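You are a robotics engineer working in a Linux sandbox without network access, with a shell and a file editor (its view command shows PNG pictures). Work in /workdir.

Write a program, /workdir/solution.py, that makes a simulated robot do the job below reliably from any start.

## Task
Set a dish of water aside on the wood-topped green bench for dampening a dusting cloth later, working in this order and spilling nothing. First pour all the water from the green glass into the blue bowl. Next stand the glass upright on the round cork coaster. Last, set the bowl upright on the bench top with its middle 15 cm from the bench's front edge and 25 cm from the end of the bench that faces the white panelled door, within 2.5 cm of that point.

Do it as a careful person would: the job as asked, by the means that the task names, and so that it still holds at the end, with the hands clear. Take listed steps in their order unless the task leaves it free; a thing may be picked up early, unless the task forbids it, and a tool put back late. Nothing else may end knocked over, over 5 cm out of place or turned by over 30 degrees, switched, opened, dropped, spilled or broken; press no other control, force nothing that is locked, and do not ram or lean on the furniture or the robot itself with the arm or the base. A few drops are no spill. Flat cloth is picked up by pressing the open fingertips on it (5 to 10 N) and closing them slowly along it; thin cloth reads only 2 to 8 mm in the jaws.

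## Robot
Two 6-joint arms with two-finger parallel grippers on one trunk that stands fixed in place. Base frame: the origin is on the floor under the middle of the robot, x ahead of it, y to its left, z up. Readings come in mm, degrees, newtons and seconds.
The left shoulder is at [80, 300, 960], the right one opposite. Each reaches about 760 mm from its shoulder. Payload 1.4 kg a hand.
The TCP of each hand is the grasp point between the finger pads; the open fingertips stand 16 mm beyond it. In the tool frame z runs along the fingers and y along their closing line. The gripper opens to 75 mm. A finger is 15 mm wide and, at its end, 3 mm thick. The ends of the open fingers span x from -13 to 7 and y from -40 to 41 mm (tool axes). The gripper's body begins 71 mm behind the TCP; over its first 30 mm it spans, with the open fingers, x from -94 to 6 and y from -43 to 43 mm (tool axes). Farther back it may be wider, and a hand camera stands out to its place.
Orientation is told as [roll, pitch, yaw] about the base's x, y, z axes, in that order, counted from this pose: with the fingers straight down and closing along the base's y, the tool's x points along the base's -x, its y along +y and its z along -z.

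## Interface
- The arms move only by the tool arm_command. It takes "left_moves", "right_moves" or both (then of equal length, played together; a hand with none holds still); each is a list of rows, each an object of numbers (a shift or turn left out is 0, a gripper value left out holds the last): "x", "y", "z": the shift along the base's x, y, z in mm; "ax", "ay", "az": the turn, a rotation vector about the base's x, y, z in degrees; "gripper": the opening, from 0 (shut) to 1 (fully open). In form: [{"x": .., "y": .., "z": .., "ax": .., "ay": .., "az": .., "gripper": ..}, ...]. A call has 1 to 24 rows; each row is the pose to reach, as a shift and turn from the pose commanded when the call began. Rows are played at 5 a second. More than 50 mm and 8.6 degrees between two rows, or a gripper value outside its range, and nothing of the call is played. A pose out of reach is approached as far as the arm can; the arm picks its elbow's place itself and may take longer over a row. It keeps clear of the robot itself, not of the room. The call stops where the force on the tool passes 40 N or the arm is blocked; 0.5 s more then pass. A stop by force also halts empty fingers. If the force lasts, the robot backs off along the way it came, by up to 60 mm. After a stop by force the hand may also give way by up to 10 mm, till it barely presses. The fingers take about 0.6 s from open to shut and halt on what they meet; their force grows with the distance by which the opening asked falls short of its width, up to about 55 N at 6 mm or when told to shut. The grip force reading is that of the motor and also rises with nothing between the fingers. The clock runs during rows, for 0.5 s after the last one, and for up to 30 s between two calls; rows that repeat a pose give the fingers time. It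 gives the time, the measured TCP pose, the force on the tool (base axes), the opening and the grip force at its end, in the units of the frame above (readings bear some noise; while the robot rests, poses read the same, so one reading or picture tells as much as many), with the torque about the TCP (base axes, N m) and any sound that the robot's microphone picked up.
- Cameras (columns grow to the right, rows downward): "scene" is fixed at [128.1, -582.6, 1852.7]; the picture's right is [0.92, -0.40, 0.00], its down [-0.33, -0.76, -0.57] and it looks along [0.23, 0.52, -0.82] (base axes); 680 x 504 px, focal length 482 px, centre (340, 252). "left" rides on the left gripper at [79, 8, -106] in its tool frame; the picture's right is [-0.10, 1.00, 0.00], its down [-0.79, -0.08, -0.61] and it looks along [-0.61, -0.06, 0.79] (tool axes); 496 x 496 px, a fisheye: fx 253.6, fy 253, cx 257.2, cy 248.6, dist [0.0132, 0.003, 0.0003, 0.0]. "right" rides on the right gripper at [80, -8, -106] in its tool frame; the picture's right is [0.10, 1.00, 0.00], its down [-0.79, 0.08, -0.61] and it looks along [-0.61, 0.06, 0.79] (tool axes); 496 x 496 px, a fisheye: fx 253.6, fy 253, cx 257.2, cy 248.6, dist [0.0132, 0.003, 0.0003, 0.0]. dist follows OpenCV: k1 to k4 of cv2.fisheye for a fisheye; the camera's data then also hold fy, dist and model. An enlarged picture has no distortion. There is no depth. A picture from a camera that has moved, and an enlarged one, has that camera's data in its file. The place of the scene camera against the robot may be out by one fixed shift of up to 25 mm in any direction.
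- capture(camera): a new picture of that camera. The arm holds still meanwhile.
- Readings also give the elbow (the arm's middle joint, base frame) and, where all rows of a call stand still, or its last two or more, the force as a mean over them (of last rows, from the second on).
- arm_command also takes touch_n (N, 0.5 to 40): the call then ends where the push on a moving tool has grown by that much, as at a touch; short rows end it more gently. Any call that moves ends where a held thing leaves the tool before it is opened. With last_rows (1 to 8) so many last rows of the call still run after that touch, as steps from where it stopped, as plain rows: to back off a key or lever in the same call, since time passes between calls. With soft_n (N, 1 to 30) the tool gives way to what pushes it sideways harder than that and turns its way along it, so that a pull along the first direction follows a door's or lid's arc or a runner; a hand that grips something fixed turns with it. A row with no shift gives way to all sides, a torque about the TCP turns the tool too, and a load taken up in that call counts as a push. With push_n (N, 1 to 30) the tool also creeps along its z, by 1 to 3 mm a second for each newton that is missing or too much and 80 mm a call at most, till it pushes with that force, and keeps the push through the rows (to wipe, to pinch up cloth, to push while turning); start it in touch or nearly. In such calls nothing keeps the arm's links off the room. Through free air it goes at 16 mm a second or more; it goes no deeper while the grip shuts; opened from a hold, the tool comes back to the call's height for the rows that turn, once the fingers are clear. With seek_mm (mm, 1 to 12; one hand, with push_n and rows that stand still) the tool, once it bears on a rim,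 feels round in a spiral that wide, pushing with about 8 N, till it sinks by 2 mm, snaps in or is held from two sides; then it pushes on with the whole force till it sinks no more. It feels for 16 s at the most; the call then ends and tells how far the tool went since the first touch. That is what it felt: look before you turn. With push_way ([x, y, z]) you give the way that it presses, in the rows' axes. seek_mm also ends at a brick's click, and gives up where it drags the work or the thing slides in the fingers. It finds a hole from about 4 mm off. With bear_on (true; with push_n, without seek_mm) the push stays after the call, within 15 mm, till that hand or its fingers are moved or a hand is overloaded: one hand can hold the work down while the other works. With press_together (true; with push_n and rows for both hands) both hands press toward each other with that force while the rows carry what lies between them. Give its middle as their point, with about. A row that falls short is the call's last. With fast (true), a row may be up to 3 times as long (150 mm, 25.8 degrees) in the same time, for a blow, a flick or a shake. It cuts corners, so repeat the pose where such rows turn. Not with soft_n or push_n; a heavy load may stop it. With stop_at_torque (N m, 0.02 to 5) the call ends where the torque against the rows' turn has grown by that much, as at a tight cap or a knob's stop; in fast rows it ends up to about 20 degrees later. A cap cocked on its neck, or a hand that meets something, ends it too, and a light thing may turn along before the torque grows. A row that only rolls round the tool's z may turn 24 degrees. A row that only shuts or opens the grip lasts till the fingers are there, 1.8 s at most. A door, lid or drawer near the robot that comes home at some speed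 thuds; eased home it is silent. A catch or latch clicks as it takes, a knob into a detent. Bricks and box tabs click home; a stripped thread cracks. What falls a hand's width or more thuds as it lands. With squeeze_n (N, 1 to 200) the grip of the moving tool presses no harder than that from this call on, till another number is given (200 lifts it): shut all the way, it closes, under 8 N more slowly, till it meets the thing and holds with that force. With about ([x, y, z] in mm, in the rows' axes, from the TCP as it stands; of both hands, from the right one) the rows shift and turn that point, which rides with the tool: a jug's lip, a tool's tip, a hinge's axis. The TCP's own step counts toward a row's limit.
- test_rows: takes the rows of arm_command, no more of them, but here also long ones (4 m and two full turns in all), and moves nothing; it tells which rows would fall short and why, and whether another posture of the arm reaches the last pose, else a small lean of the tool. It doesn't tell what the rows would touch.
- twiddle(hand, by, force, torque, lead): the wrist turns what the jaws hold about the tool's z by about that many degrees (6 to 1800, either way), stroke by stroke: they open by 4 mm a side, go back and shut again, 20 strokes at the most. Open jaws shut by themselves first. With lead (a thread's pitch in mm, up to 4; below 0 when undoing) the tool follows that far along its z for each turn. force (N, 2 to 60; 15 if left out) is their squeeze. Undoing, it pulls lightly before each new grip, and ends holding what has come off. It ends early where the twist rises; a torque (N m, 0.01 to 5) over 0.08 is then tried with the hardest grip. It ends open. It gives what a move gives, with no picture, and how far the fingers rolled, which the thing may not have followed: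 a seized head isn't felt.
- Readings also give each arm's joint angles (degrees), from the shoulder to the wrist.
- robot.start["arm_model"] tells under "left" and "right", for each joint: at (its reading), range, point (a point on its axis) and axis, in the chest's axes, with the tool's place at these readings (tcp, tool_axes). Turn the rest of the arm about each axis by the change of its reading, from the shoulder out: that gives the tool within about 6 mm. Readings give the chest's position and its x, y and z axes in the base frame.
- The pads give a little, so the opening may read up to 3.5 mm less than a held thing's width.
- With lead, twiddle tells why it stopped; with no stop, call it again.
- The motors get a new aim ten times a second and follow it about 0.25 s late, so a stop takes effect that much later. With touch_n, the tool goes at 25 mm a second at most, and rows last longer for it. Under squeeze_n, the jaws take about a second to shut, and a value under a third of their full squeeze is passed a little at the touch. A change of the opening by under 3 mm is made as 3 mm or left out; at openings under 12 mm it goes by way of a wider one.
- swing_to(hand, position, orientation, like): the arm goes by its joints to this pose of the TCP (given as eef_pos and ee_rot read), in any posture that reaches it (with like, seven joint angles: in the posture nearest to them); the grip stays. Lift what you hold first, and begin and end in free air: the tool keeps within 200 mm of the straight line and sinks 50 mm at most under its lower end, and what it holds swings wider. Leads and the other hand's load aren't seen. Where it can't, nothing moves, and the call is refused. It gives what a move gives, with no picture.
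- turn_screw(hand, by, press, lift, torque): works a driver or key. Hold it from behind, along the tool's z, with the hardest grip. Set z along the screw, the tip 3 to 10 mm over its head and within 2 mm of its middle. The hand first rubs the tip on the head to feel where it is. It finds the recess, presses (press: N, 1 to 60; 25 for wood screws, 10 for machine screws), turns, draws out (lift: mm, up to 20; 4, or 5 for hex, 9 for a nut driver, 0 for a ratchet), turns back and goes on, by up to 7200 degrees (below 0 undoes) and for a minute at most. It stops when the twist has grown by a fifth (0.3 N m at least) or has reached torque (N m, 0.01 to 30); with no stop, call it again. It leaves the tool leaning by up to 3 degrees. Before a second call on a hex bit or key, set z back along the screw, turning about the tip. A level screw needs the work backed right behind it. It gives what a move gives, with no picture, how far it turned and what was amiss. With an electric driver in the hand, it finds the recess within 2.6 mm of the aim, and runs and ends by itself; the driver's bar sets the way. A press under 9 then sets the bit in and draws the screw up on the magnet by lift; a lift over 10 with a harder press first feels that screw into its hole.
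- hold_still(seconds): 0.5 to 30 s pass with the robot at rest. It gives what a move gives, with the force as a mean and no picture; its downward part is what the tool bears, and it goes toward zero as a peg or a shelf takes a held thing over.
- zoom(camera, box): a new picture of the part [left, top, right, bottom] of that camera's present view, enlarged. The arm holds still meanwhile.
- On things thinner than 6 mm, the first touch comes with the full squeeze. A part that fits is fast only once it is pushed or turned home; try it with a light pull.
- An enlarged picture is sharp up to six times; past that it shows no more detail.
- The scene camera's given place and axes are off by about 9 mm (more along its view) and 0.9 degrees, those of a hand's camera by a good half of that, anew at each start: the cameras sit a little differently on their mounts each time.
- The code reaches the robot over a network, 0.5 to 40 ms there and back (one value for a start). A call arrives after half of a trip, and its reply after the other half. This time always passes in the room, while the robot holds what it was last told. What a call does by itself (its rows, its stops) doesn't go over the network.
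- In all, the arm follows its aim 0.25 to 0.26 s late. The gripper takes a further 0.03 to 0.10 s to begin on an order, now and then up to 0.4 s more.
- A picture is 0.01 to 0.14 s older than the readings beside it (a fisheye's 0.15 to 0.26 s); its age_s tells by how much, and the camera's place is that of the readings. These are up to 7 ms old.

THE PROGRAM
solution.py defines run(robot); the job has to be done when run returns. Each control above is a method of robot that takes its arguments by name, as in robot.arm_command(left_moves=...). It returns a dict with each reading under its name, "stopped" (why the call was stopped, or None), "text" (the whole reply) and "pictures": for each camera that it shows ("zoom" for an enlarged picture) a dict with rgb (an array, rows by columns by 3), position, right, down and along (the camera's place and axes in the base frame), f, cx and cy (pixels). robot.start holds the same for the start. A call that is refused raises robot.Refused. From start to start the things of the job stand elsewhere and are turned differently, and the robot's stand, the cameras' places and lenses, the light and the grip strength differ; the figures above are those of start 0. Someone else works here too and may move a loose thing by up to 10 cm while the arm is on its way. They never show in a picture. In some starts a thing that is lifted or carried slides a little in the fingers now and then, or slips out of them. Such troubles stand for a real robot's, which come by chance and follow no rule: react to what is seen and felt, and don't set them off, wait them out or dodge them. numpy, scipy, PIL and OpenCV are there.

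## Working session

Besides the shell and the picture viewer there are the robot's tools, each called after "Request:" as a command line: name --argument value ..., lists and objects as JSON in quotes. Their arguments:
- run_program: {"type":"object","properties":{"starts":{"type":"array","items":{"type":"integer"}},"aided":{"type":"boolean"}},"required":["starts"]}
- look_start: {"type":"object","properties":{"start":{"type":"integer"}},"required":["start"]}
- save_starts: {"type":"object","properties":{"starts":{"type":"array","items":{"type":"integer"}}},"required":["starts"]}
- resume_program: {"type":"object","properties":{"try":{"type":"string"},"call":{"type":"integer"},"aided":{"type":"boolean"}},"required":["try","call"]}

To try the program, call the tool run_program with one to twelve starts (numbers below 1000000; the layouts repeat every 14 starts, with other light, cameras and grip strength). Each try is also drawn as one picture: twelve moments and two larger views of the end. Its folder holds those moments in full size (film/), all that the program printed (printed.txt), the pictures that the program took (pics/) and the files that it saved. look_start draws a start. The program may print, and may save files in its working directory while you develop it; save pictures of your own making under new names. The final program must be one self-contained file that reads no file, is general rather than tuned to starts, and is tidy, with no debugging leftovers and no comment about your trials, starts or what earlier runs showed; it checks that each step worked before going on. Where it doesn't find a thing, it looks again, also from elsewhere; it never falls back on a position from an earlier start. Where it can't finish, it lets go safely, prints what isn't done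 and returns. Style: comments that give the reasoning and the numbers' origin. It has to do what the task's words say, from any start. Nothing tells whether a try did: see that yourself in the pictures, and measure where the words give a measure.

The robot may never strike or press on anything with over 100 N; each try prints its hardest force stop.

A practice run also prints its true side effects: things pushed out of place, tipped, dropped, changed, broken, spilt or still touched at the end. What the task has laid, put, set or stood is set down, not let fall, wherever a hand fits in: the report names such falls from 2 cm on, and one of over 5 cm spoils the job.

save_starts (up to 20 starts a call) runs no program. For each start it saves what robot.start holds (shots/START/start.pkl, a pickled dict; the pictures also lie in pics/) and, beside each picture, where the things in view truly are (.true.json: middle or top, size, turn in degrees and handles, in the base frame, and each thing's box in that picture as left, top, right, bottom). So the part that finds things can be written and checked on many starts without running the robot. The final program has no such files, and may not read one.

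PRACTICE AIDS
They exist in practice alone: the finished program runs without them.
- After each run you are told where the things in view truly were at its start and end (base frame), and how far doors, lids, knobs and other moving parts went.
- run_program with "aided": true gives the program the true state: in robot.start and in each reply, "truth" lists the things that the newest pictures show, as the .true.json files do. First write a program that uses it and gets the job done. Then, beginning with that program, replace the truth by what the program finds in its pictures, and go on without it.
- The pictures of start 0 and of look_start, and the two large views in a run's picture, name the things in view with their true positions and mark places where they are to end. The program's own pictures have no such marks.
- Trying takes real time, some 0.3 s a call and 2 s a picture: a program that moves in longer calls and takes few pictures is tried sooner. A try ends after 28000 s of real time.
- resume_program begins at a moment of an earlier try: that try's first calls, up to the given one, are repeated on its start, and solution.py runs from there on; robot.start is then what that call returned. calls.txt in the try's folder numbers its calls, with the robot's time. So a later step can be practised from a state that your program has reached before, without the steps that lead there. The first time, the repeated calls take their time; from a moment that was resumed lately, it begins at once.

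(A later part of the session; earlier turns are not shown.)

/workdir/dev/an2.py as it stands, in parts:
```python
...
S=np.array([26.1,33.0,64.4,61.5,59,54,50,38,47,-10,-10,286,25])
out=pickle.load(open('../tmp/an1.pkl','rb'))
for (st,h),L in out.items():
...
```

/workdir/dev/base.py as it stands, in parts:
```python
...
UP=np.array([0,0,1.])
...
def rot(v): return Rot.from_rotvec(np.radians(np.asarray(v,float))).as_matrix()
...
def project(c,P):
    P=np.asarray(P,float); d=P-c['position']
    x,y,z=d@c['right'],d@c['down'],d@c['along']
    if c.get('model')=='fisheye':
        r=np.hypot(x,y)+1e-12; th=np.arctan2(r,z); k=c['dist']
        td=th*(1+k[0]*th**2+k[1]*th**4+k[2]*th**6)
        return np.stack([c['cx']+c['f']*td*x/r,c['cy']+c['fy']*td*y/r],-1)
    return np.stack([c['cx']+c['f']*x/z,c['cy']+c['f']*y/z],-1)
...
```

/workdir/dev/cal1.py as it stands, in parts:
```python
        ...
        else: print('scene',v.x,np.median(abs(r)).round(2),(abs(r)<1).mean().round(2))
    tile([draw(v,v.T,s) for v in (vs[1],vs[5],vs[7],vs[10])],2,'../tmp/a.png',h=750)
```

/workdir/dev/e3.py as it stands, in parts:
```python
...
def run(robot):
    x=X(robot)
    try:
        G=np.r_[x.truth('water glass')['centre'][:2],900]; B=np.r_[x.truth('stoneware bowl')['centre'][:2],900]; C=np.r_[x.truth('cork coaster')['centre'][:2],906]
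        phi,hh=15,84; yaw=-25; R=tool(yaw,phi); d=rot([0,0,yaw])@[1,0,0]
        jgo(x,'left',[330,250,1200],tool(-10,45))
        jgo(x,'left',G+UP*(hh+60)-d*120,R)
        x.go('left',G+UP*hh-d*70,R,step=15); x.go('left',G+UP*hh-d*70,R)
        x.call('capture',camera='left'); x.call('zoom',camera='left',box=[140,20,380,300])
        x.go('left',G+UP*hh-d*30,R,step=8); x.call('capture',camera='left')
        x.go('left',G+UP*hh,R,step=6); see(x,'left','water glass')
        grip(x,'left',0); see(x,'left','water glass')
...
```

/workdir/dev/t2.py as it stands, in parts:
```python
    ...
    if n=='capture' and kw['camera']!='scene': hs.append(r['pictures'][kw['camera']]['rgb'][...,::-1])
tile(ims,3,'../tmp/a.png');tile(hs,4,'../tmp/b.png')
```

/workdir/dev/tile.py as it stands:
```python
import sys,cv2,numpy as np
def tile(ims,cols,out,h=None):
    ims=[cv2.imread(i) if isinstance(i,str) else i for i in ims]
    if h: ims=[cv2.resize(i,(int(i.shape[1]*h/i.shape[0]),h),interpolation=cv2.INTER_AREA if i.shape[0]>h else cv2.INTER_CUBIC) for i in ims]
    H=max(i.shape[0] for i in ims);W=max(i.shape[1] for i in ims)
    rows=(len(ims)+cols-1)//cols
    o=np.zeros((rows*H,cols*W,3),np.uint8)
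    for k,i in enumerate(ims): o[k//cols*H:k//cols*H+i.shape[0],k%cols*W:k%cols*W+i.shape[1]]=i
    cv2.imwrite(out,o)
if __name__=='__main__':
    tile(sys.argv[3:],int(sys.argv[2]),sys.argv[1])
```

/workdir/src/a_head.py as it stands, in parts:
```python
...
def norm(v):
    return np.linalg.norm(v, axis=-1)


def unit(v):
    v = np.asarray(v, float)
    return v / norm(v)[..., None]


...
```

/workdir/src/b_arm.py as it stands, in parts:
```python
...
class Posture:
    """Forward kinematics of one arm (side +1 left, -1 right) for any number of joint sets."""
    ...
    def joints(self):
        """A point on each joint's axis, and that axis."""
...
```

```bash
cd /workdir/dev; cat > an3.py <<'EOF'
import pickle,sys
exec(open('../src/a_head.py').read()); exec(open('../src/b_arm.py').read())
np.set_printoptions(precision=1,suppress=True,linewidth=200)
out=pickle.load(open('../tmp/an2.pkl','rb'))
def qof(a,m): return np.array([-m*a[0],a[1],a[3],a[4],m*(a[5]-90),-m*a[6]])
def fit(model,show=False):
  chis=[]
  for (st,h),L in out.items():
    side=1 if h=='left' else -1
    rows=[];rhs=[];Ms=[]
    for d in L:
        if d['H'] is None: continue
        q=qof(d['q'],side); P=Posture(side,q); pts,ax=P.joints()
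        Jq=np.r_[np.radians(np.cross(ax,d['o0']-pts)).T,ax.T]
        Jt=np.r_[np.radians(np.cross(ax,d['o0']-P.tcp)).T,ax.T]
        Jm=np.zeros((6,6)); Jm[:3,:3]=d['R']; Jm[3:,3:]=d['R']
        blocks={'q':(Jq,[2]*6),'m':(Jm,[4]*3+[.5]*3),'b':(np.eye(6)[:,:3],[15]*3),'t':(Jt,[2]*6),'g':(Jq*(q-[0,5,87,87,0,0])/57,[2]*6),'r':(np.eye(6)[:,3:5],[1]*2),
          'k':(np.r_[d['R'],np.zeros((3,3))],[10]*3),'l':(np.r_[np.c_[unit(P.elbow-P.shoulder),unit(P.wrist-P.elbow),P.link[:,0],P.plane[:,0]],np.zeros((3,4))],[5]*4)}
        M=np.hstack([blocks[k][0] for k in model]); sig=np.concatenate([blocks[k][1] for k in model])
        C=np.linalg.inv(d['H'])*4+np.diag([.3]*3+[.05]*3)**2; W=np.linalg.cholesky(np.linalg.inv(C)).T
        rows.append(W@M); rhs.append(W@d['x']); Ms.append((M,d['x'],q,W))
    A=np.vstack(rows+[np.diag(1/sig)]); b=np.r_[np.concatenate(rhs),np.zeros(len(sig))]
    z=np.linalg.lstsq(A,b,rcond=None)[0]; chis.append(((A@z-b)**2).sum())
    if show:
      print(st,h,z,round(chis[-1]))
      if st in (1,6) and h=='left':
        for M,x,q,W in Ms: print('     q',q.round(),'res',x-M@z,'chi',norm(W@(x-M@z)).round(1))
  print(model,np.round(chis),round(sum(chis)))
for m in ('qm','qmb','tm','tmb','qmg','qml','qmbr','qmbl','qtm','qtmb','qmk'): fit(m)
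fit('qmb',True)
EOF
python an3.py
```

```text
qm [967.  24. 110.  40. 271.  41. 247.  47. 101.  61. 532.  20. 201.  18.  99.  91.  52.  24.  35.  53. 217.  27.  25.  44.] 3350
qmb [112.  18.  34.  14.  47.  32.  95.  27.  41.  29.  76.  13.  68.  14.  44.  40.  41.  17.  28.  17.  51.  13.  24.  18.] 912
tm [1168.   76.  104.   61.  413.   46.  332.   71.  117.   50.  745.   32.  254.   24.  136.  131.   56.   32.   36.   58.  248.   29.   30.   78.] 4327
tmb [316.  50.  52.  55. 127.  39. 152.  66.  59.  39. 283.  14.  94.  24.  57. 105.  50.  30.  30.  45. 113.  15.  27.  58.] 1901
qmg [336.  15.  48.  16. 139.  32. 146.  25.  60.  37. 192.   7. 111.  14.  71.  33.  34.   8.  28.  20. 114.  23.  16.  23.] 1547
qml [567.  23.  60.  19. 207.  32. 185.  31.  70.  46. 342.  13. 160.  16.  69.  53.  46.  18.  34.  34. 155.  23.  23.  20.] 2244
qmbr [56. 18. 18.  6. 32. 28. 31. 15. 18. 15. 27.  8. 56.  9. 36. 26. 32.  7. 13. 12. 39. 10. 21. 11.] 545
qmbl [106.  18.  31.   9.  43.  29.  87.  18.  40.  22.  72.   9.  65.  12.  41.  36.  39.  14.  27.  13.  51.  11.  22.  14.] 831
qtm [804.  21.  84.  36. 229.  37. 236.  36.  86.  44. 472.  15. 191.  16.  82.  64.  48.  21.  33.  44. 185.  18.  23.  40.] 2864
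qtmb [106.  17.  30.  10.  43.  29.  81.  21.  39.  18.  73.   9.  68.  10.  39.  36.  39.  13.  26.  13.  45.  10.  22.  15.] 813
qmk [966.  17. 109.  39. 267.  39. 242.  45. 100.  58. 530.  20. 199.  17.  96.  89.  37.  20.  26.  49. 207.  25.  22.  41.] 3262
1 left [ 0.3  1.8 -0.7  6.2  0.1 -0.7  0.1  1.5 -4.   0.5 -1.1 -0.1 24.3 -1.9  1.6] 112
     q [-11.  -9.  68.  81.  -7.   9.] res [-0.8 -1.6 -2.3  0.1 -0.4  0.2] chi 3.6
     q [ 25.  -3.  64.  78. -10.  11.] res [-2.2  1.2 -1.7 -0.4 -0.3  0.1] chi 4.4
     q [-41.   4.  62.  68.  23. -21.] res [ 0.4  1.7 -1.1  0.1 -0.1 -0.1] chi 2.3
     q [-14. -29. 110.  27. -10.   3.] res [ 1.1 -1.5  0.3  0.1 -0.1 -0.2] chi 3.7
     q [-48.  -2.  75.  43.  12.  44.] res [-3.1 -2.6  0.1  0.6 -0.4  0.1] chi 4.3
     q [-13.  -8.  73.  53.  25. -52.] res [-3.9  4.4  0.7 -0.3 -0.2 -0.9] chi 3.2
     q [-11.  -9.  68.  81.  -7.   8.] res [-1.3 -1.7 -2.7  0.2 -0.2  0.3] chi 3.5
1 right [-0.2  1.1 -0.5 -2.  -0.4  1.2  2.5  5.2 -4.5 -0.7 -0.5 -0.1 -7.5  2.4  2.3] 18
2 left [-0.9  0.3  0.4  0.8  3.3  1.9  4.7  0.6 -4.1 -0.5 -1.1  0.1  4.6 -3.8  4.2] 34
2 right [-0.5 -0.1  2.2  1.2  0.9 -1.7  2.   0.7  0.  -0.3 -0.3 -0.1  5.3 -0.2 10.6] 14
3 left [ 0.1 -0.   0.1  3.1 -1.7 -2.9  9.5  1.6 -5.2  0.1 -0.2 -0.2 13.2  4.9 -3.5] 47
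3 right [ 0.2  0.1  1.9 -1.5 -2.1 -2.1  2.   1.3 -3.3  0.2 -0.4 -0.2 -3.4  2.7 10.8] 32
4 left [ 0.4  0.6 -0.3  3.  -1.8 -0.4  6.8 -7.8 -5.2 -0.3 -0.6  0.3 14.6  3.7 -2.9] 95
4 right [-1.2  0.5  1.   1.2  2.4 -3.2  1.2  4.2  2.6  0.1 -0.7 -0.4  5.2  2.   7.3] 27
5 left [-0.   0.2  0.6  1.1  1.9  0.7 -0.4  0.7 -2.2 -0.1 -1.2  0.   5.5 -2.4  3.8] 41
5 right [-0.   0.4  1.1  1.1 -1.3 -4.8  0.8  3.5  1.9 -0.4 -0.5 -0.4  4.9  6.3  6.2] 29
6 left [ 1.2  0.4  0.3  3.7 -2.1  1.2  5.5  2.3 -0.1 -0.  -0.5 -0.  16.3 -3.1 -0.3] 76
     q [-11.  -9.  68.  81.  -7.   9.] res [-0.1  1.2 -1.5  0.1 -0.2  0. ] chi 2.9
     q [ 25.  -3.  62.  79. -10.  12.] res [-2.7 -0.4  1.3 -0.2 -0.2  0.3] chi 4.6
     q [-41.   4.  62.  68.  23. -21.] res [-0.2  1.7 -0.2  0.1 -0.  -0.2] chi 2.2
     q [-15. -29. 110.  28.  -9.   3.] res [ 1.   1.2  1.1  0.1  0.  -0.7] chi 3.8
     q [-48.  -3.  76.  43.  12.  44.] res [-1.  -3.8 -0.7  0.3 -0.2  0.2] chi 3.4
     q [-12.  -8.  73.  53.  24. -52.] res [ 0.2 -2.8 -0.2  0.2 -0.   0.1] chi 1.3
     q [-10.  -9.  68.  81.  -7.   9.] res [-0.1  0.9 -1.7  0.  -0.2 -0.1] chi 1.8
6 right [ 0.1  0.3  0.5  0.3 -0.6  2.9 -0.7  2.7  3.1  0.  -0.   0.1  3.2 -3.5  5.1] 13
7 left [-0.1  0.5  0.1  2.3  0.5 -1.2  4.  -3.6 -6.4 -0.1 -0.3  0.1 10.3  1.6  1.6] 68
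7 right [-0.8  0.5  0.7  0.2  0.6  0.5  3.5 -0.6 -3.5 -0.5 -0.7  0.  -1.4  2.9  4.4] 14
8 left [ 0.1  0.4 -0.1  1.4 -0.1 -1.8 -2.   2.6 -6.6 -0.2 -0.3 -0.2  6.2  1.8  0.7] 44
8 right [-1.2  0.6  0.9  3.9  0.4  2.2  4.3 -1.2 -8.2 -0.4 -0.8  0.2 12.8  1.6  7.2] 40
9 left [ -0.    0.3  -0.5  -0.7   0.   -2.   10.   -3.9 -11.4   0.1  -0.8   0.   -2.7  -1.   -1.6] 41
9 right [-0.3  0.4  1.1 -2.6 -0.3  1.   1.7  1.1 -1.5 -0.2 -0.5  0.  -8.9 -1.   7.6] 17
10 left [ 0.2 -0.   0.2 -0.3  0.2 -0.3  3.8 -5.8  6.8 -0.2 -0.6  0.2 -1.2 -3.4 -0.3] 28
10 right [-0.4 -0.2  1.6  1.7  0.2 -3.4  1.3  3.   2.4  0.1 -0.4 -0.3 10.9  3.2  4.8] 17
12 left [-0.  -0.  -0.   2.7  1.  -4.3 -8.2  1.6  6.4  0.3 -0.3 -0.3 12.4  0.9 -2.1] 51
12 right [ 0.2  0.1  0.7 -0.5 -2.  -3.1  1.   2.6 -0.5 -0.3  0.1 -0.3 -1.3  8.1  4. ] 13
13 left [-0.1  0.7 -0.9  0.9  0.7 -3.2 -3.4  0.4 -5.1 -0.4 -0.4 -0.2 -0.4  1.2  0.8] 24
13 right [ 0.   0.2  2.7  1.1 -1.6 -1.4  0.2  4.1 -2.  -0.3 -0.3 -0.2  4.6  2.6 10.5] 18
qmb [112.  18.  34.  14.  47.  32.  95.  27.  41.  29.  76.  13.  68.  14.  44.  40.  41.  17.  28.  17.  51.  13.  24.  18.] 912
```

```bash
cd /workdir/dev; sed -i 's/^for m in .*$//; s/^fit(.qmb.,True)/fit("qmbr",True)/' an3.py; python an3.py | cut -c1-170; python - <<'EOF'
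import pickle
s=pickle.load(open('/workdir/shots/1/start.pkl','rb'))
print(s['left_joint angles'],s['right_joint angles'],s['left_eef_pos'],s['right_eef_pos'])
s=pickle.load(open('/workdir/shots/6/start.pkl','rb'))
print(s['left_joint angles'],s['right_joint angles'],s['left_eef_pos'],s['right_eef_pos'])
EOF
```

```text
1 left [ 0.3  2.1 -1.2  6.7 -0.  -0.9 -2.6  3.2 -2.5  0.5 -0.7 -0.2 20.9 -2.3 -1.3  0.2 -0.9] 56
     q [-11.  -9.  68.  81.  -7.   9.] res [-0.4 -0.8 -0.9  0.  -0.3  0.1] chi 3.1
     q [ 25.  -3.  64.  78. -10.  11.] res [-1.6  0.4 -0.3 -0.1  0.1  0. ] chi 2.1
     q [-41.   4.  62.  68.  23. -21.] res [ 1.2  1.7  0.  -0.1  0.1 -0.1] chi 1.5
     q [-14. -29. 110.  27. -10.   3.] res [ 2.  -0.8 -0.1 -0.   0.  -0.1] chi 2.2
     q [-48.  -2.  75.  43.  12.  44.] res [-1.1  1.   0.8  0.2 -0.  -0.2] chi 2.1
     q [-13.  -8.  73.  53.  25. -52.] res [-1.4  2.3  2.5 -0.1  0.2 -0.6] chi 2.4
     q [-11.  -9.  68.  81.  -7.   8.] res [-0.9 -0.9 -1.4  0.  -0.1  0.2] chi 2.0
1 right [-0.1  1.2 -0.5 -1.9 -0.4  1.2  2.2  5.1 -4.6 -0.7 -0.5 -0.1 -7.8  2.2  2.   0.  -0.1] 18
2 left [-1.   0.5  0.7  0.7  3.4  1.9  2.6  0.6 -2.4 -0.5 -0.8  0.1  1.2 -1.9  5.2 -0.3 -0.7] 18
2 right [-0.4  0.3  1.2  2.1  1.1 -1.4  0.7 -1.2 -0.9 -0.3  0.  -0.1  5.3  0.5  6.9 -0.3 -0.6] 6
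3 left [-0.   0.1  0.5  2.9 -1.5 -2.9  7.7  0.3 -3.8 -0.   0.  -0.2 10.3  7.5 -2.3 -0.4 -0.5] 32
3 right [ 0.2  0.3  1.  -0.8 -1.8 -1.8  1.8  0.2 -3.6  0.3 -0.3 -0.1 -2.6  3.5  8.3 -0.4 -0.3] 28
4 left [ 0.4  1.  -1.2  3.7 -2.  -0.7  3.5 -4.2 -4.  -0.3 -0.3  0.1 10.5  1.3 -7.4  0.4 -0.9] 31
4 right [-1.   1.  -0.3  2.3  2.7 -2.8  0.2  2.6  1.6  0.1 -0.4 -0.3  6.1  2.1  2.9 -0.4 -0.8] 15
5 left [-0.3  0.5  0.2  1.4  1.9  0.4 -1.8  3.1 -1.7  0.  -0.8 -0.1  3.3 -2.6  2.2  0.1 -0.7] 18
5 right [ 0.2  0.9 -0.   2.2 -1.  -4.4 -0.6  1.4  1.1 -0.3 -0.1 -0.3  5.3  6.6  1.9 -0.3 -0.9] 15
6 left [ 1.   0.6 -0.1  4.2 -2.3  1.   3.2  4.6  1.4 -0.  -0.1 -0.1 13.4 -2.9 -2.   0.2 -0.9] 27
     q [-11.  -9.  68.  81.  -7.   9.] res [ 0.   1.  -0.8 -0.  -0.1  0. ] chi 2.0
     q [ 25.  -3.  62.  79. -10.  12.] res [-2.3 -2.   2.   0.1  0.1  0.3] chi 2.0
     q [-41.   4.  62.  68.  23. -21.] res [ 0.7  0.9  0.3 -0.   0.1 -0.2] chi 0.9
     q [-15. -29. 110.  28.  -9.   3.] res [ 1.5  1.1  0.4 -0.   0.1 -0.4] chi 1.8
     q [-48.  -3.  76.  43.  12.  44.] res [ 0.4 -0.8 -1.1 -0.1  0.1  0.1] chi 1.1
     q [-12.  -8.  73.  53.  24. -52.] res [ 2.8 -5.1  1.3  0.5  0.3  0.5] chi 1.6
     q [-10.  -9.  68.  81.  -7.   9.] res [-0.   0.7 -1.  -0.  -0.1 -0.1] chi 0.9
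6 right [ 0.1  0.5 -0.3  0.9 -0.3  3.1 -1.   1.2  2.5  0.1  0.1  0.2  3.9 -2.6  2.6 -0.4 -0.4] 8
7 left [-0.2  0.7  0.2  2.2  0.6 -1.2  1.7 -3.4 -5.2 -0.1  0.   0.1  7.   2.9  1.8 -0.2 -0.6] 56
7 right [-0.7  0.9 -0.   0.8  0.7  0.7  2.7 -1.8 -4.1 -0.5 -0.5  0.1 -1.7  3.   2.2 -0.2 -0.6] 9
8 left [-0.   0.6 -0.   1.4 -0.1 -1.9 -3.3  3.  -5.5 -0.2 -0.1 -0.2  3.9  2.6  1.  -0.1 -0.5] 36
8 right [-1.   0.5  2.5  2.7 -0.3  1.7  1.9  0.2 -7.3 -0.4 -0.7  0.1  8.7 -0.4 10.5  1.  -0.2] 26
9 left [ -0.1   0.5  -0.4  -0.7   0.1  -2.    8.5  -3.6 -10.4   0.1  -0.6   0.   -5.8  -0.4  -1.2  -0.1  -0.5] 32
9 right [-0.1  1.  -0.2 -1.6  0.   1.4  0.9 -0.8 -2.6 -0.  -0.2  0.1 -8.8 -0.1  3.7 -0.4 -0.6] 7
10 left [ 0.   0.4 -0.1 -0.1  0.3 -0.4  0.9 -3.6  7.1 -0.2 -0.2  0.1 -4.5 -3.7 -2.7 -0.  -0.7] 13
10 right [-0.2  0.2  1.1  2.2  0.2 -3.2 -0.3  1.8  1.7  0.1 -0.2 -0.3  9.8  3.1  2.2 -0.  -0.6] 12
12 left [-0.2  0.3 -0.1  2.8  1.1 -4.3 -9.8  1.7  7.4  0.3 -0.  -0.3  9.6  1.9 -2.2 -0.2 -0.6] 39
12 right [ 0.2  0.4  0.1 -0.  -1.8 -2.9  0.5  1.9 -0.8 -0.3  0.2 -0.2 -1.2  8.4  2.2 -0.2 -0.3] 10
13 left [-0.2  0.8 -1.   1.   0.6 -3.3 -3.9  1.4 -5.  -0.3 -0.3 -0.3 -1.3  1.   0.1  0.1 -0.3] 21
13 right [-0.   0.3  1.6  2.  -1.1 -1.   0.8  2.3 -2.2 -0.3 -0.2 -0.1  6.4  4.5  7.6 -0.7 -0.2] 11
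qmbr [56. 18. 18.  6. 32. 28. 31. 15. 18. 15. 27.  8. 56.  9. 36. 26. 32.  7. 13. 12. 39. 10. 21. 11.] 545
[0.1, 26.6, 0.0, 93.5, 59.5, 90.3, -0.3] [-0.3, 26.8, 0.0, 93.4, 60.0, 89.6, -0.3] [397.9, 300.6, 884.8] [396.3, -300.7, 884.3]
[0.4, 4.8, 0.0, 87.3, 87.0, 90.3, -0.3] [-36.1, 1.4, 0.0, 90.7, 87.6, 90.4, -36.0] [308.7, 299.4, 1033.1] [237.1, -462.5, 1034.7]
```

```bash
cd /workdir/dev; cat > t6.py <<'EOF'
import pickle,numpy as np,cv2
from tile import tile
out=pickle.load(open('../tmp/an1.pkl','rb'))
ims=[]
for key,i in (((1,'left'),3),((6,'right'),2)):
    im=out[key][i]['pic']['rgb'][190:400,70:440,::-1].astype(np.float32)
    im=(255*(im/255)**0.55).astype(np.uint8)
    ims.append(cv2.resize(im,None,fx=4,fy=4,interpolation=cv2.INTER_CUBIC))
tile(ims,1,'../tmp/a.png')
# glasses: fill level
ims=[]
exec(open('base.py').read())
o2=pickle.load(open('../tmp/an2.pkl','rb'))
for (st,h),L in o2.items():
    if h!='left': continue
    for i in (3,):
        d=L[i]; c=np.r_[d['T']['water glass']['centre'][:2],965]; pic=dict(d['pic'])
        R=rot(d['x'][3:]); pic['position']=pic['position']+d['x'][:3]
        for k in('right','down','along'): pic[k]=R@pic[k]
        w=unit(c-pic['position']); a=unit(np.cross(w,UP)); b=np.cross(w,a)
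        X,Y=np.meshgrid(np.arange(-60,60,.4),np.arange(-90,90,.4))
        uv=project(pic,c+X[...,None]*a+Y[...,None]*b).astype(np.float32)
        im=cv2.remap(pic['rgb'][...,::-1].copy(),uv[...,0],uv[...,1],cv2.INTER_CUBIC); im=(255*(im/255)**0.6).astype(np.uint8)
        cv2.putText(im,str(st),(5,25),0,1,(255,255,255),2); ims.append(im)
tile(ims,6,'../tmp/b.png')
print(d['T']['water glass'])
EOF
python t6.py
```

```text
{'name': 'water glass', 'centre': [388.0, 299.0, 965.0], 'size': [68.0, 66.0, 130.0], 'yaw': 165.0, 'tilt': 0, 'foot_top_z': [900.0, 1030.0]}
```

View /workdir/tmp/a.png

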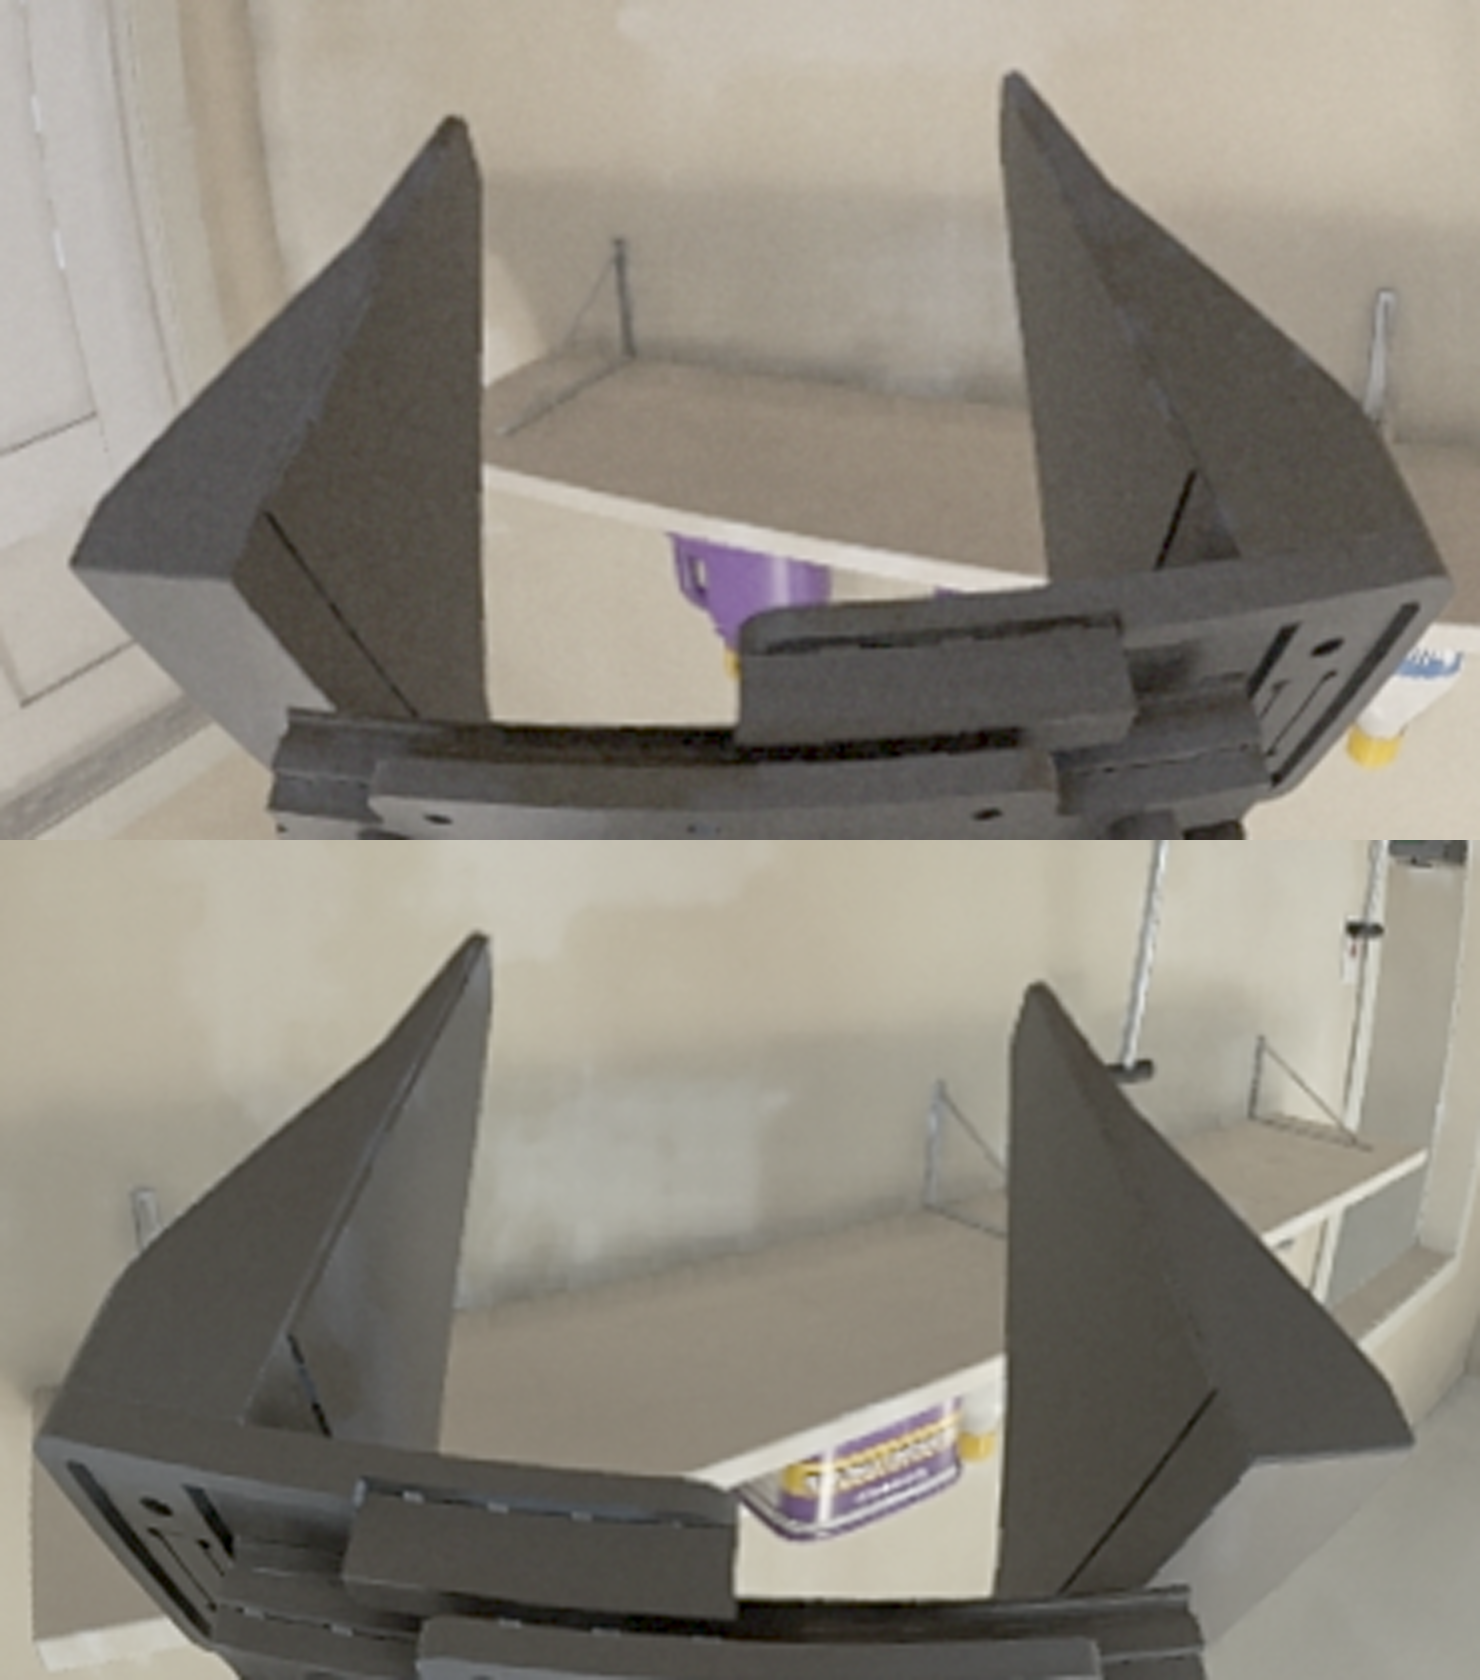

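View /workdir/tmp/b.png

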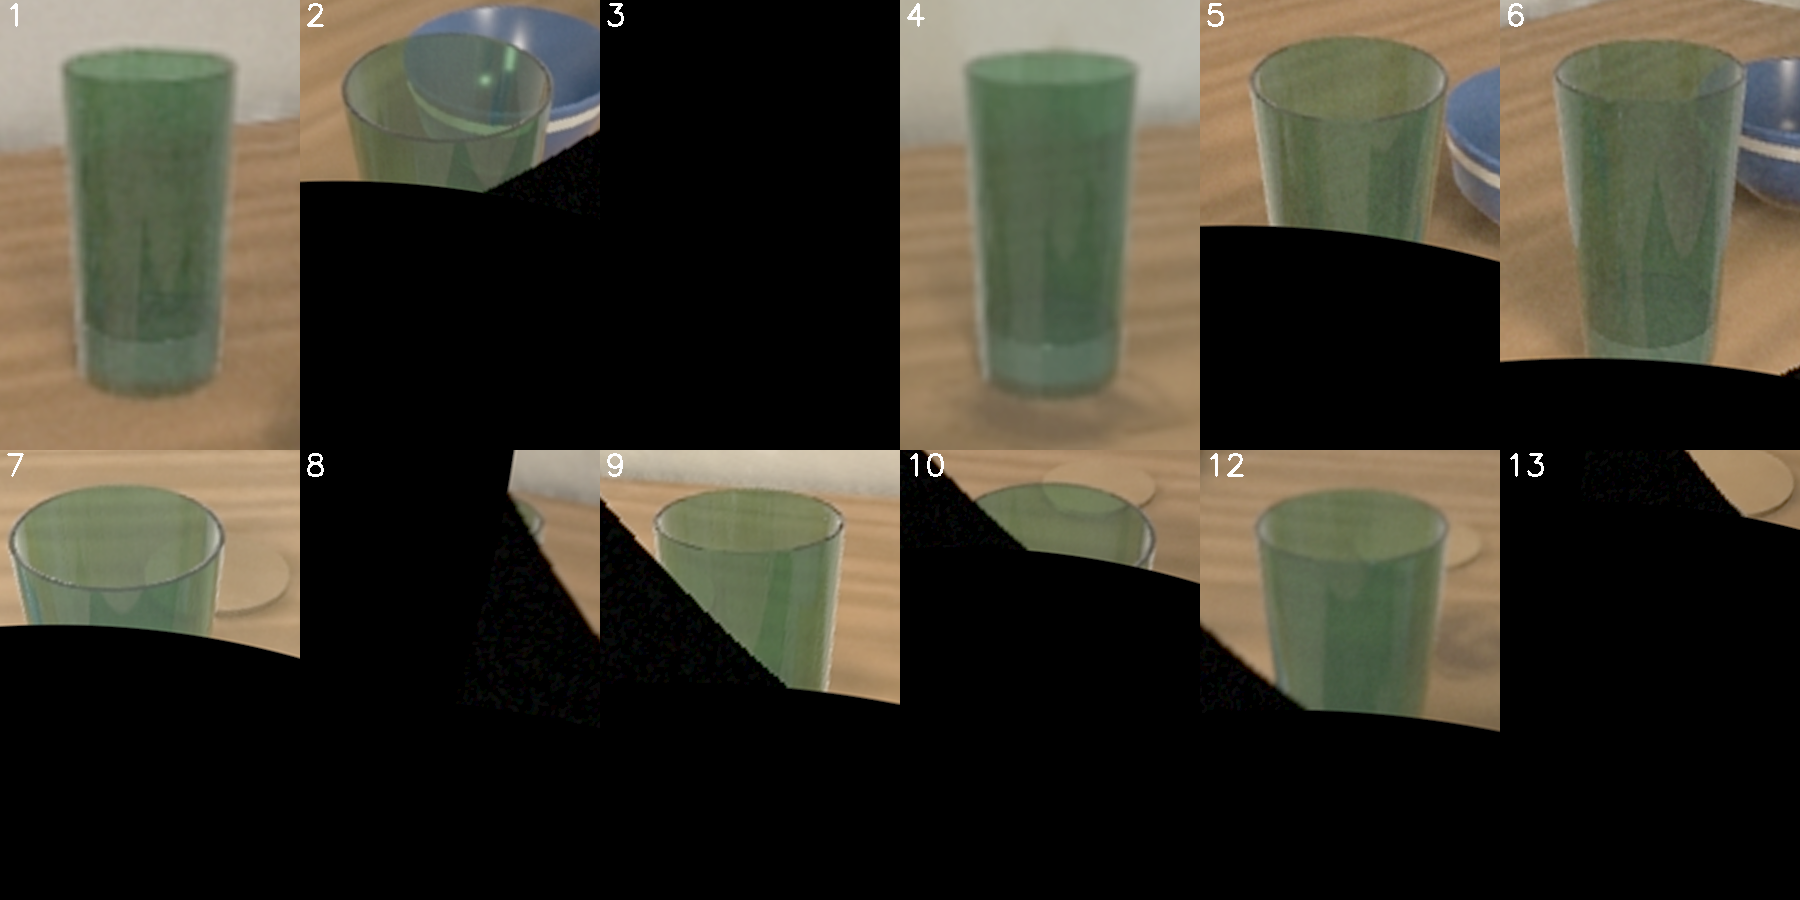

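```bash
cd /workdir/dev; cat e3.py | head -70; python -c "
import pickle,numpy as np,cv2
from tile import tile
log=pickle.load(open('../runs/005_start0/log.pkl','rb'))
ims=[]
for i,(n,kw,r) in enumerate(log):
    if n=='capture' and kw['camera']=='left':
        p=r['pictures'][kw['camera']]; im=p['rgb'][...,::-1].copy(); cv2.putText(im,str(i),(5,25),0,1,(255,255,255),2); ims.append(im)
    if 'left_eef_pos' in r: print(i,n,r['time_s'],r['left_eef_pos'],r['left_ee_rot'],r['left_gripper_width'],r.get('stopped'))
    if n=='capture':
        for t in r['truth']:
            if t['name']=='water glass': print('     ',t['centre'],t['tilt'],t['foot_top_z'])
tile(ims[:12],4,'../tmp/a.png')
"
```

```text
def path(x,h,poses,grip=None,**kw):
    p0,Ra=pose_of(x.r,h); k=0; ref=(p0,Ra)
    while k<len(poses):
        ch=poses[k:k+24]; rows=[dict(zip(('x','y','z','ax','ay','az'),map(float,np.r_[p-ref[0],rotvec(R@ref[1].T)]))) for p,R in ch]
        r=x.call('arm_command',**{h+'_moves':rows},**kw); k+=24; ref=ch[-1]
        p1,R1=pose_of(r,h); print('path',r['time_s'],r['stopped'],p1-ref[0],rotvec(R1@ref[1].T),r[h+'_force'],r[h+'_gripper_width'],[l for l in r['text'].split('\n') if 'reach' in l or 'sound' in l])
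def grip(x,h,g,**kw):
    r=x.call('arm_command',**{h+'_moves':[{'gripper':g}]*2},**kw); print('grip',r['time_s'],r[h+'_gripper_width'],r[h+'_gripper_force'],r[h+'_force'])
def see(x,cam,name):
    r=x.call('capture',camera=cam); print('  truth',[{k:v for k,v in t.items() if k not in('box','size','name')} for t in r['truth'] if t['name']==name])
def run(robot):
    x=X(robot)
    try:
        G=np.r_[x.truth('water glass')['centre'][:2],900]; B=np.r_[x.truth('stoneware bowl')['centre'][:2],900]; C=np.r_[x.truth('cork coaster')['centre'][:2],906]
        phi,hh=15,84; yaw=-25; R=tool(yaw,phi); d=rot([0,0,yaw])@[1,0,0]
        jgo(x,'left',[330,250,1200],tool(-10,45))
        jgo(x,'left',G+UP*(hh+60)-d*120,R)
        x.go('left',G+UP*hh-d*70,R,step=15); x.go('left',G+UP*hh-d*70,R)
        x.call('capture',camera='left'); x.call('zoom',camera='left',box=[140,20,380,300])
        x.go('left',G+UP*hh-d*30,R,step=8); x.call('capture',camera='left')
        x.go('left',G+UP*hh,R,step=6); see(x,'left','water glass')
        grip(x,'left',0); see(x,'left','water glass')
        x.go('left',G+UP*(hh+50),R,step=8); see(x,'left','water glass')
        al=-125.; da=rot([0,0,al])@[1,0,0]; Ru=tool(al+75,phi); poses=[]
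        for th in np.arange(0,118,3.):
            T=rot(np.cross(UP,da)*th); 
            lip=B+da*np.interp(th,[0,35,90],[-85,-38,-22])+UP*np.interp(th,[0,35,60,90,120],[160,125,105,90,90])
            poses.append((lip-T@(da*33+UP*(130-hh)),T@Ru))
        print([ik('left',*p) for p in poses[::13]])
        x.go('left',*poses[0],step=12,turn=3)
        for a,b in((1,15),(15,22),(22,27),(27,32),(32,40)):
            path(x,'left',poses[a:b]); see(x,'left','water glass'); x.zoom_at(B+UP*70,130)
        x.call('hold_still',seconds=2)
        path(x,'left',poses[::-2]); see(x,'left','water glass'); x.zoom_at(B+UP*40,90)
        p,Rn=pose_of(x.r,'left'); x.go('left',p+UP*60+[30,60,0],Rn,step=15)
        Rc=tool(30,phi); print(ik('left',C+UP*hh,Rc))
        x.go('left',C+UP*(hh+60),Rc,step=20); see(x,'left','water glass')
        x.go('left',C+UP*(hh+12),Rc,step=12)
        r=x.go('left',C+UP*(hh-15),Rc,step=3,touch_n=6); print(r['text']); see(x,'left','water glass')
        grip(x,'left',1); see(x,'left','water glass')
        p,Rn=pose_of(x.r,'left'); x.go('left',p-Rn[:,2]*60+UP*10,Rn,step=8); see(x,'left','water glass')
        p,Rn=pose_of(x.r,'left'); x.go('left',p+UP*150,Rn)
        jgo(x,'left',[330,400,1250],tool(20,30))
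        # bowl, by the rim at its right side
        yaw=35; d=rot([0,0,yaw])@[1,0,0]; out=rot([0,0,yaw-90])@[1,0,0]
        R=rot(d*15)@tool(yaw,65); P=B+out*58+UP*50
        print('bowl',ik('right',P,R))
        jgo(x,'right',[300,-300,1150],tool(20,60),grip=.6)
        jgo(x,'right',P-R[:,2]*70,R); see(x,'right','stoneware bowl')
        x.go('right',P,R,step=8); see(x,'right','stoneware bowl')
        grip(x,'right',0); see(x,'right','stoneware bowl'); x.zoom_at(B+UP*60,120)
        x.go('right',P+UP*35,R,step=5); see(x,'right','stoneware bowl'); x.zoom_at(B+UP*80,120)
        D=np.array([480,-230,900.])-B
        x.go('right',P+UP*35+D,R,step=8); see(x,'right','stoneware bowl')
        r=x.go('right',P-UP*15+D,R,step=3,touch_n=6); see(x,'right','stoneware bowl')
        grip(x,'right',.5)
        p,Rn=pose_of(x.r,'right'); x.go('right',p-Rn[:,2]*70,Rn,step=8); see(x,'right','stoneware bowl')
    finally:
        x.save()
0 start 0.0 [305.6, 297.9, 1032.9] [-0.4, 0.0, -0.5] 75.0 None
1 arm_command 1.8 [330.0, 250.4, 1197.8] [0.1, -43.8, -10.3] 75.0 None
2 arm_command 4.0 [434.2, 126.4, 1046.2] [-1.2, -75.7, -23.4] 75.0 None
3 arm_command 5.7 [473.6, 106.6, 983.5] [-0.4, -75.5, -24.5] 75.0 None
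4 arm_command 6.5 [477.4, 105.3, 984.5] [0.5, -75.1, -25.5] 75.0 None
      [541.0, 76.0, 965.0] 0 [900.0, 1030.0]
7 arm_command 8.3 [513.2, 88.6, 985.1] [0.4, -75.3, -25.4] 75.0 None
      [541.0, 76.0, 965.0] 0 [900.0, 1030.0]
9 arm_command 10.1 [541.7, 75.5, 985.3] [-0.2, -75.3, -25.1] 75.0 None
      [541.0, 76.0, 965.0] 0 [900.0, 1030.0]
11 arm_command 11.8 [542.3, 75.4, 986.0] [-0.1, -74.9, -25.1] 63.7 None
      [540.0, 74.0, 966.0] 2 [899.0, 1032.0]
13 arm_command 13.8 [534.5, 79.0, 996.5] [-0.2, -69.5, -25.1] 63.7 None
      [531.0, 79.0, 974.0] 6 [906.0, 1043.0]
15 arm_command 16.4 [475.1, -12.8, 1019.1] [-7.6, -74.8, -41.6] 65.8 None
16 arm_command 19.7 [452.1, -39.7, 1014.8] [60.1, -42.3, -109.3] 66.2 None
      [475.0, -18.0, 972.0] 39 [893.0, 1051.0]
19 arm_command 21.8 [453.2, -43.0, 1010.2] [68.0, -21.9, -111.0] 66.2 None
      [482.0, -9.0, 984.0] 60 [912.0, 1055.0]
22 arm_command 23.4 [450.1, -51.5, 1023.9] [73.4, -7.9, -111.5] 66.2 None
      [482.0, -13.0, 1010.0] 75 [950.0, 1071.0]
25 arm_command 25.1 [442.8, -60.7, 1031.2] [77.0, 6.5, -111.4] 66.2 None
      [475.0, -20.0, 1032.0] 90 [986.0, 1078.0]
28 arm_command 27.3 [431.9, -74.9, 1052.8] [85.7, 28.5, -107.8] 66.2 None
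      [459.0, -37.0, 1076.0] 113 [1009.0, 1142.0]
31 hold_still 29.9 [431.5, -75.2, 1052.9] [85.7, 28.5, -107.8] 66.2 None
32 arm_command 34.5 [476.5, -16.4, 1019.6] [20.2, -73.7, -68.4] 66.0 None
      [481.0, -17.0, 967.0] 4 [899.0, 1035.0]
35 arm_command 36.3 [495.3, 45.2, 1044.6] [6.4, -69.5, -55.9] 66.0 None
36 arm_command 39.7 [613.6, 259.8, 1062.3] [18.1, -76.1, 11.0] 65.3 None
      [612.0, 265.0, 1020.0] 6 [951.0, 1089.0]
38 arm_command 41.5 [614.2, 267.5, 1014.2] [-2.7, -76.1, 33.5] 65.3 None
39 arm_command 42.7 [614.5, 266.5, 1014.5] [-5.0, -76.6, 35.7] 65.3 stopped in row 3 (left hand): the force on the tool changed by as much as was asked; the commanded pose now lies on the row's line, as far along as the tool got
      [615.0, 267.0, 972.0] 3 [905.0, 1039.0]
41 arm_command 43.9 [614.5, 266.2, 1014.5] [-5.0, -76.6, 35.7] 75.0 None
      [618.0, 269.0, 971.0] 0 [906.0, 1036.0]
43 arm_command 46.1 [567.7, 237.3, 1035.1] [-4.4, -76.6, 34.8] 75.0 None
      [618.0, 269.0, 971.0] 0 [906.0, 1036.0]
45 arm_command 47.7 [563.0, 239.5, 1189.2] [-5.9, -76.8, 36.3] 75.0 None
46 arm_command 50.0 [334.2, 398.7, 1251.0] [0.7, -60.5, 20.2] 75.0 None
```

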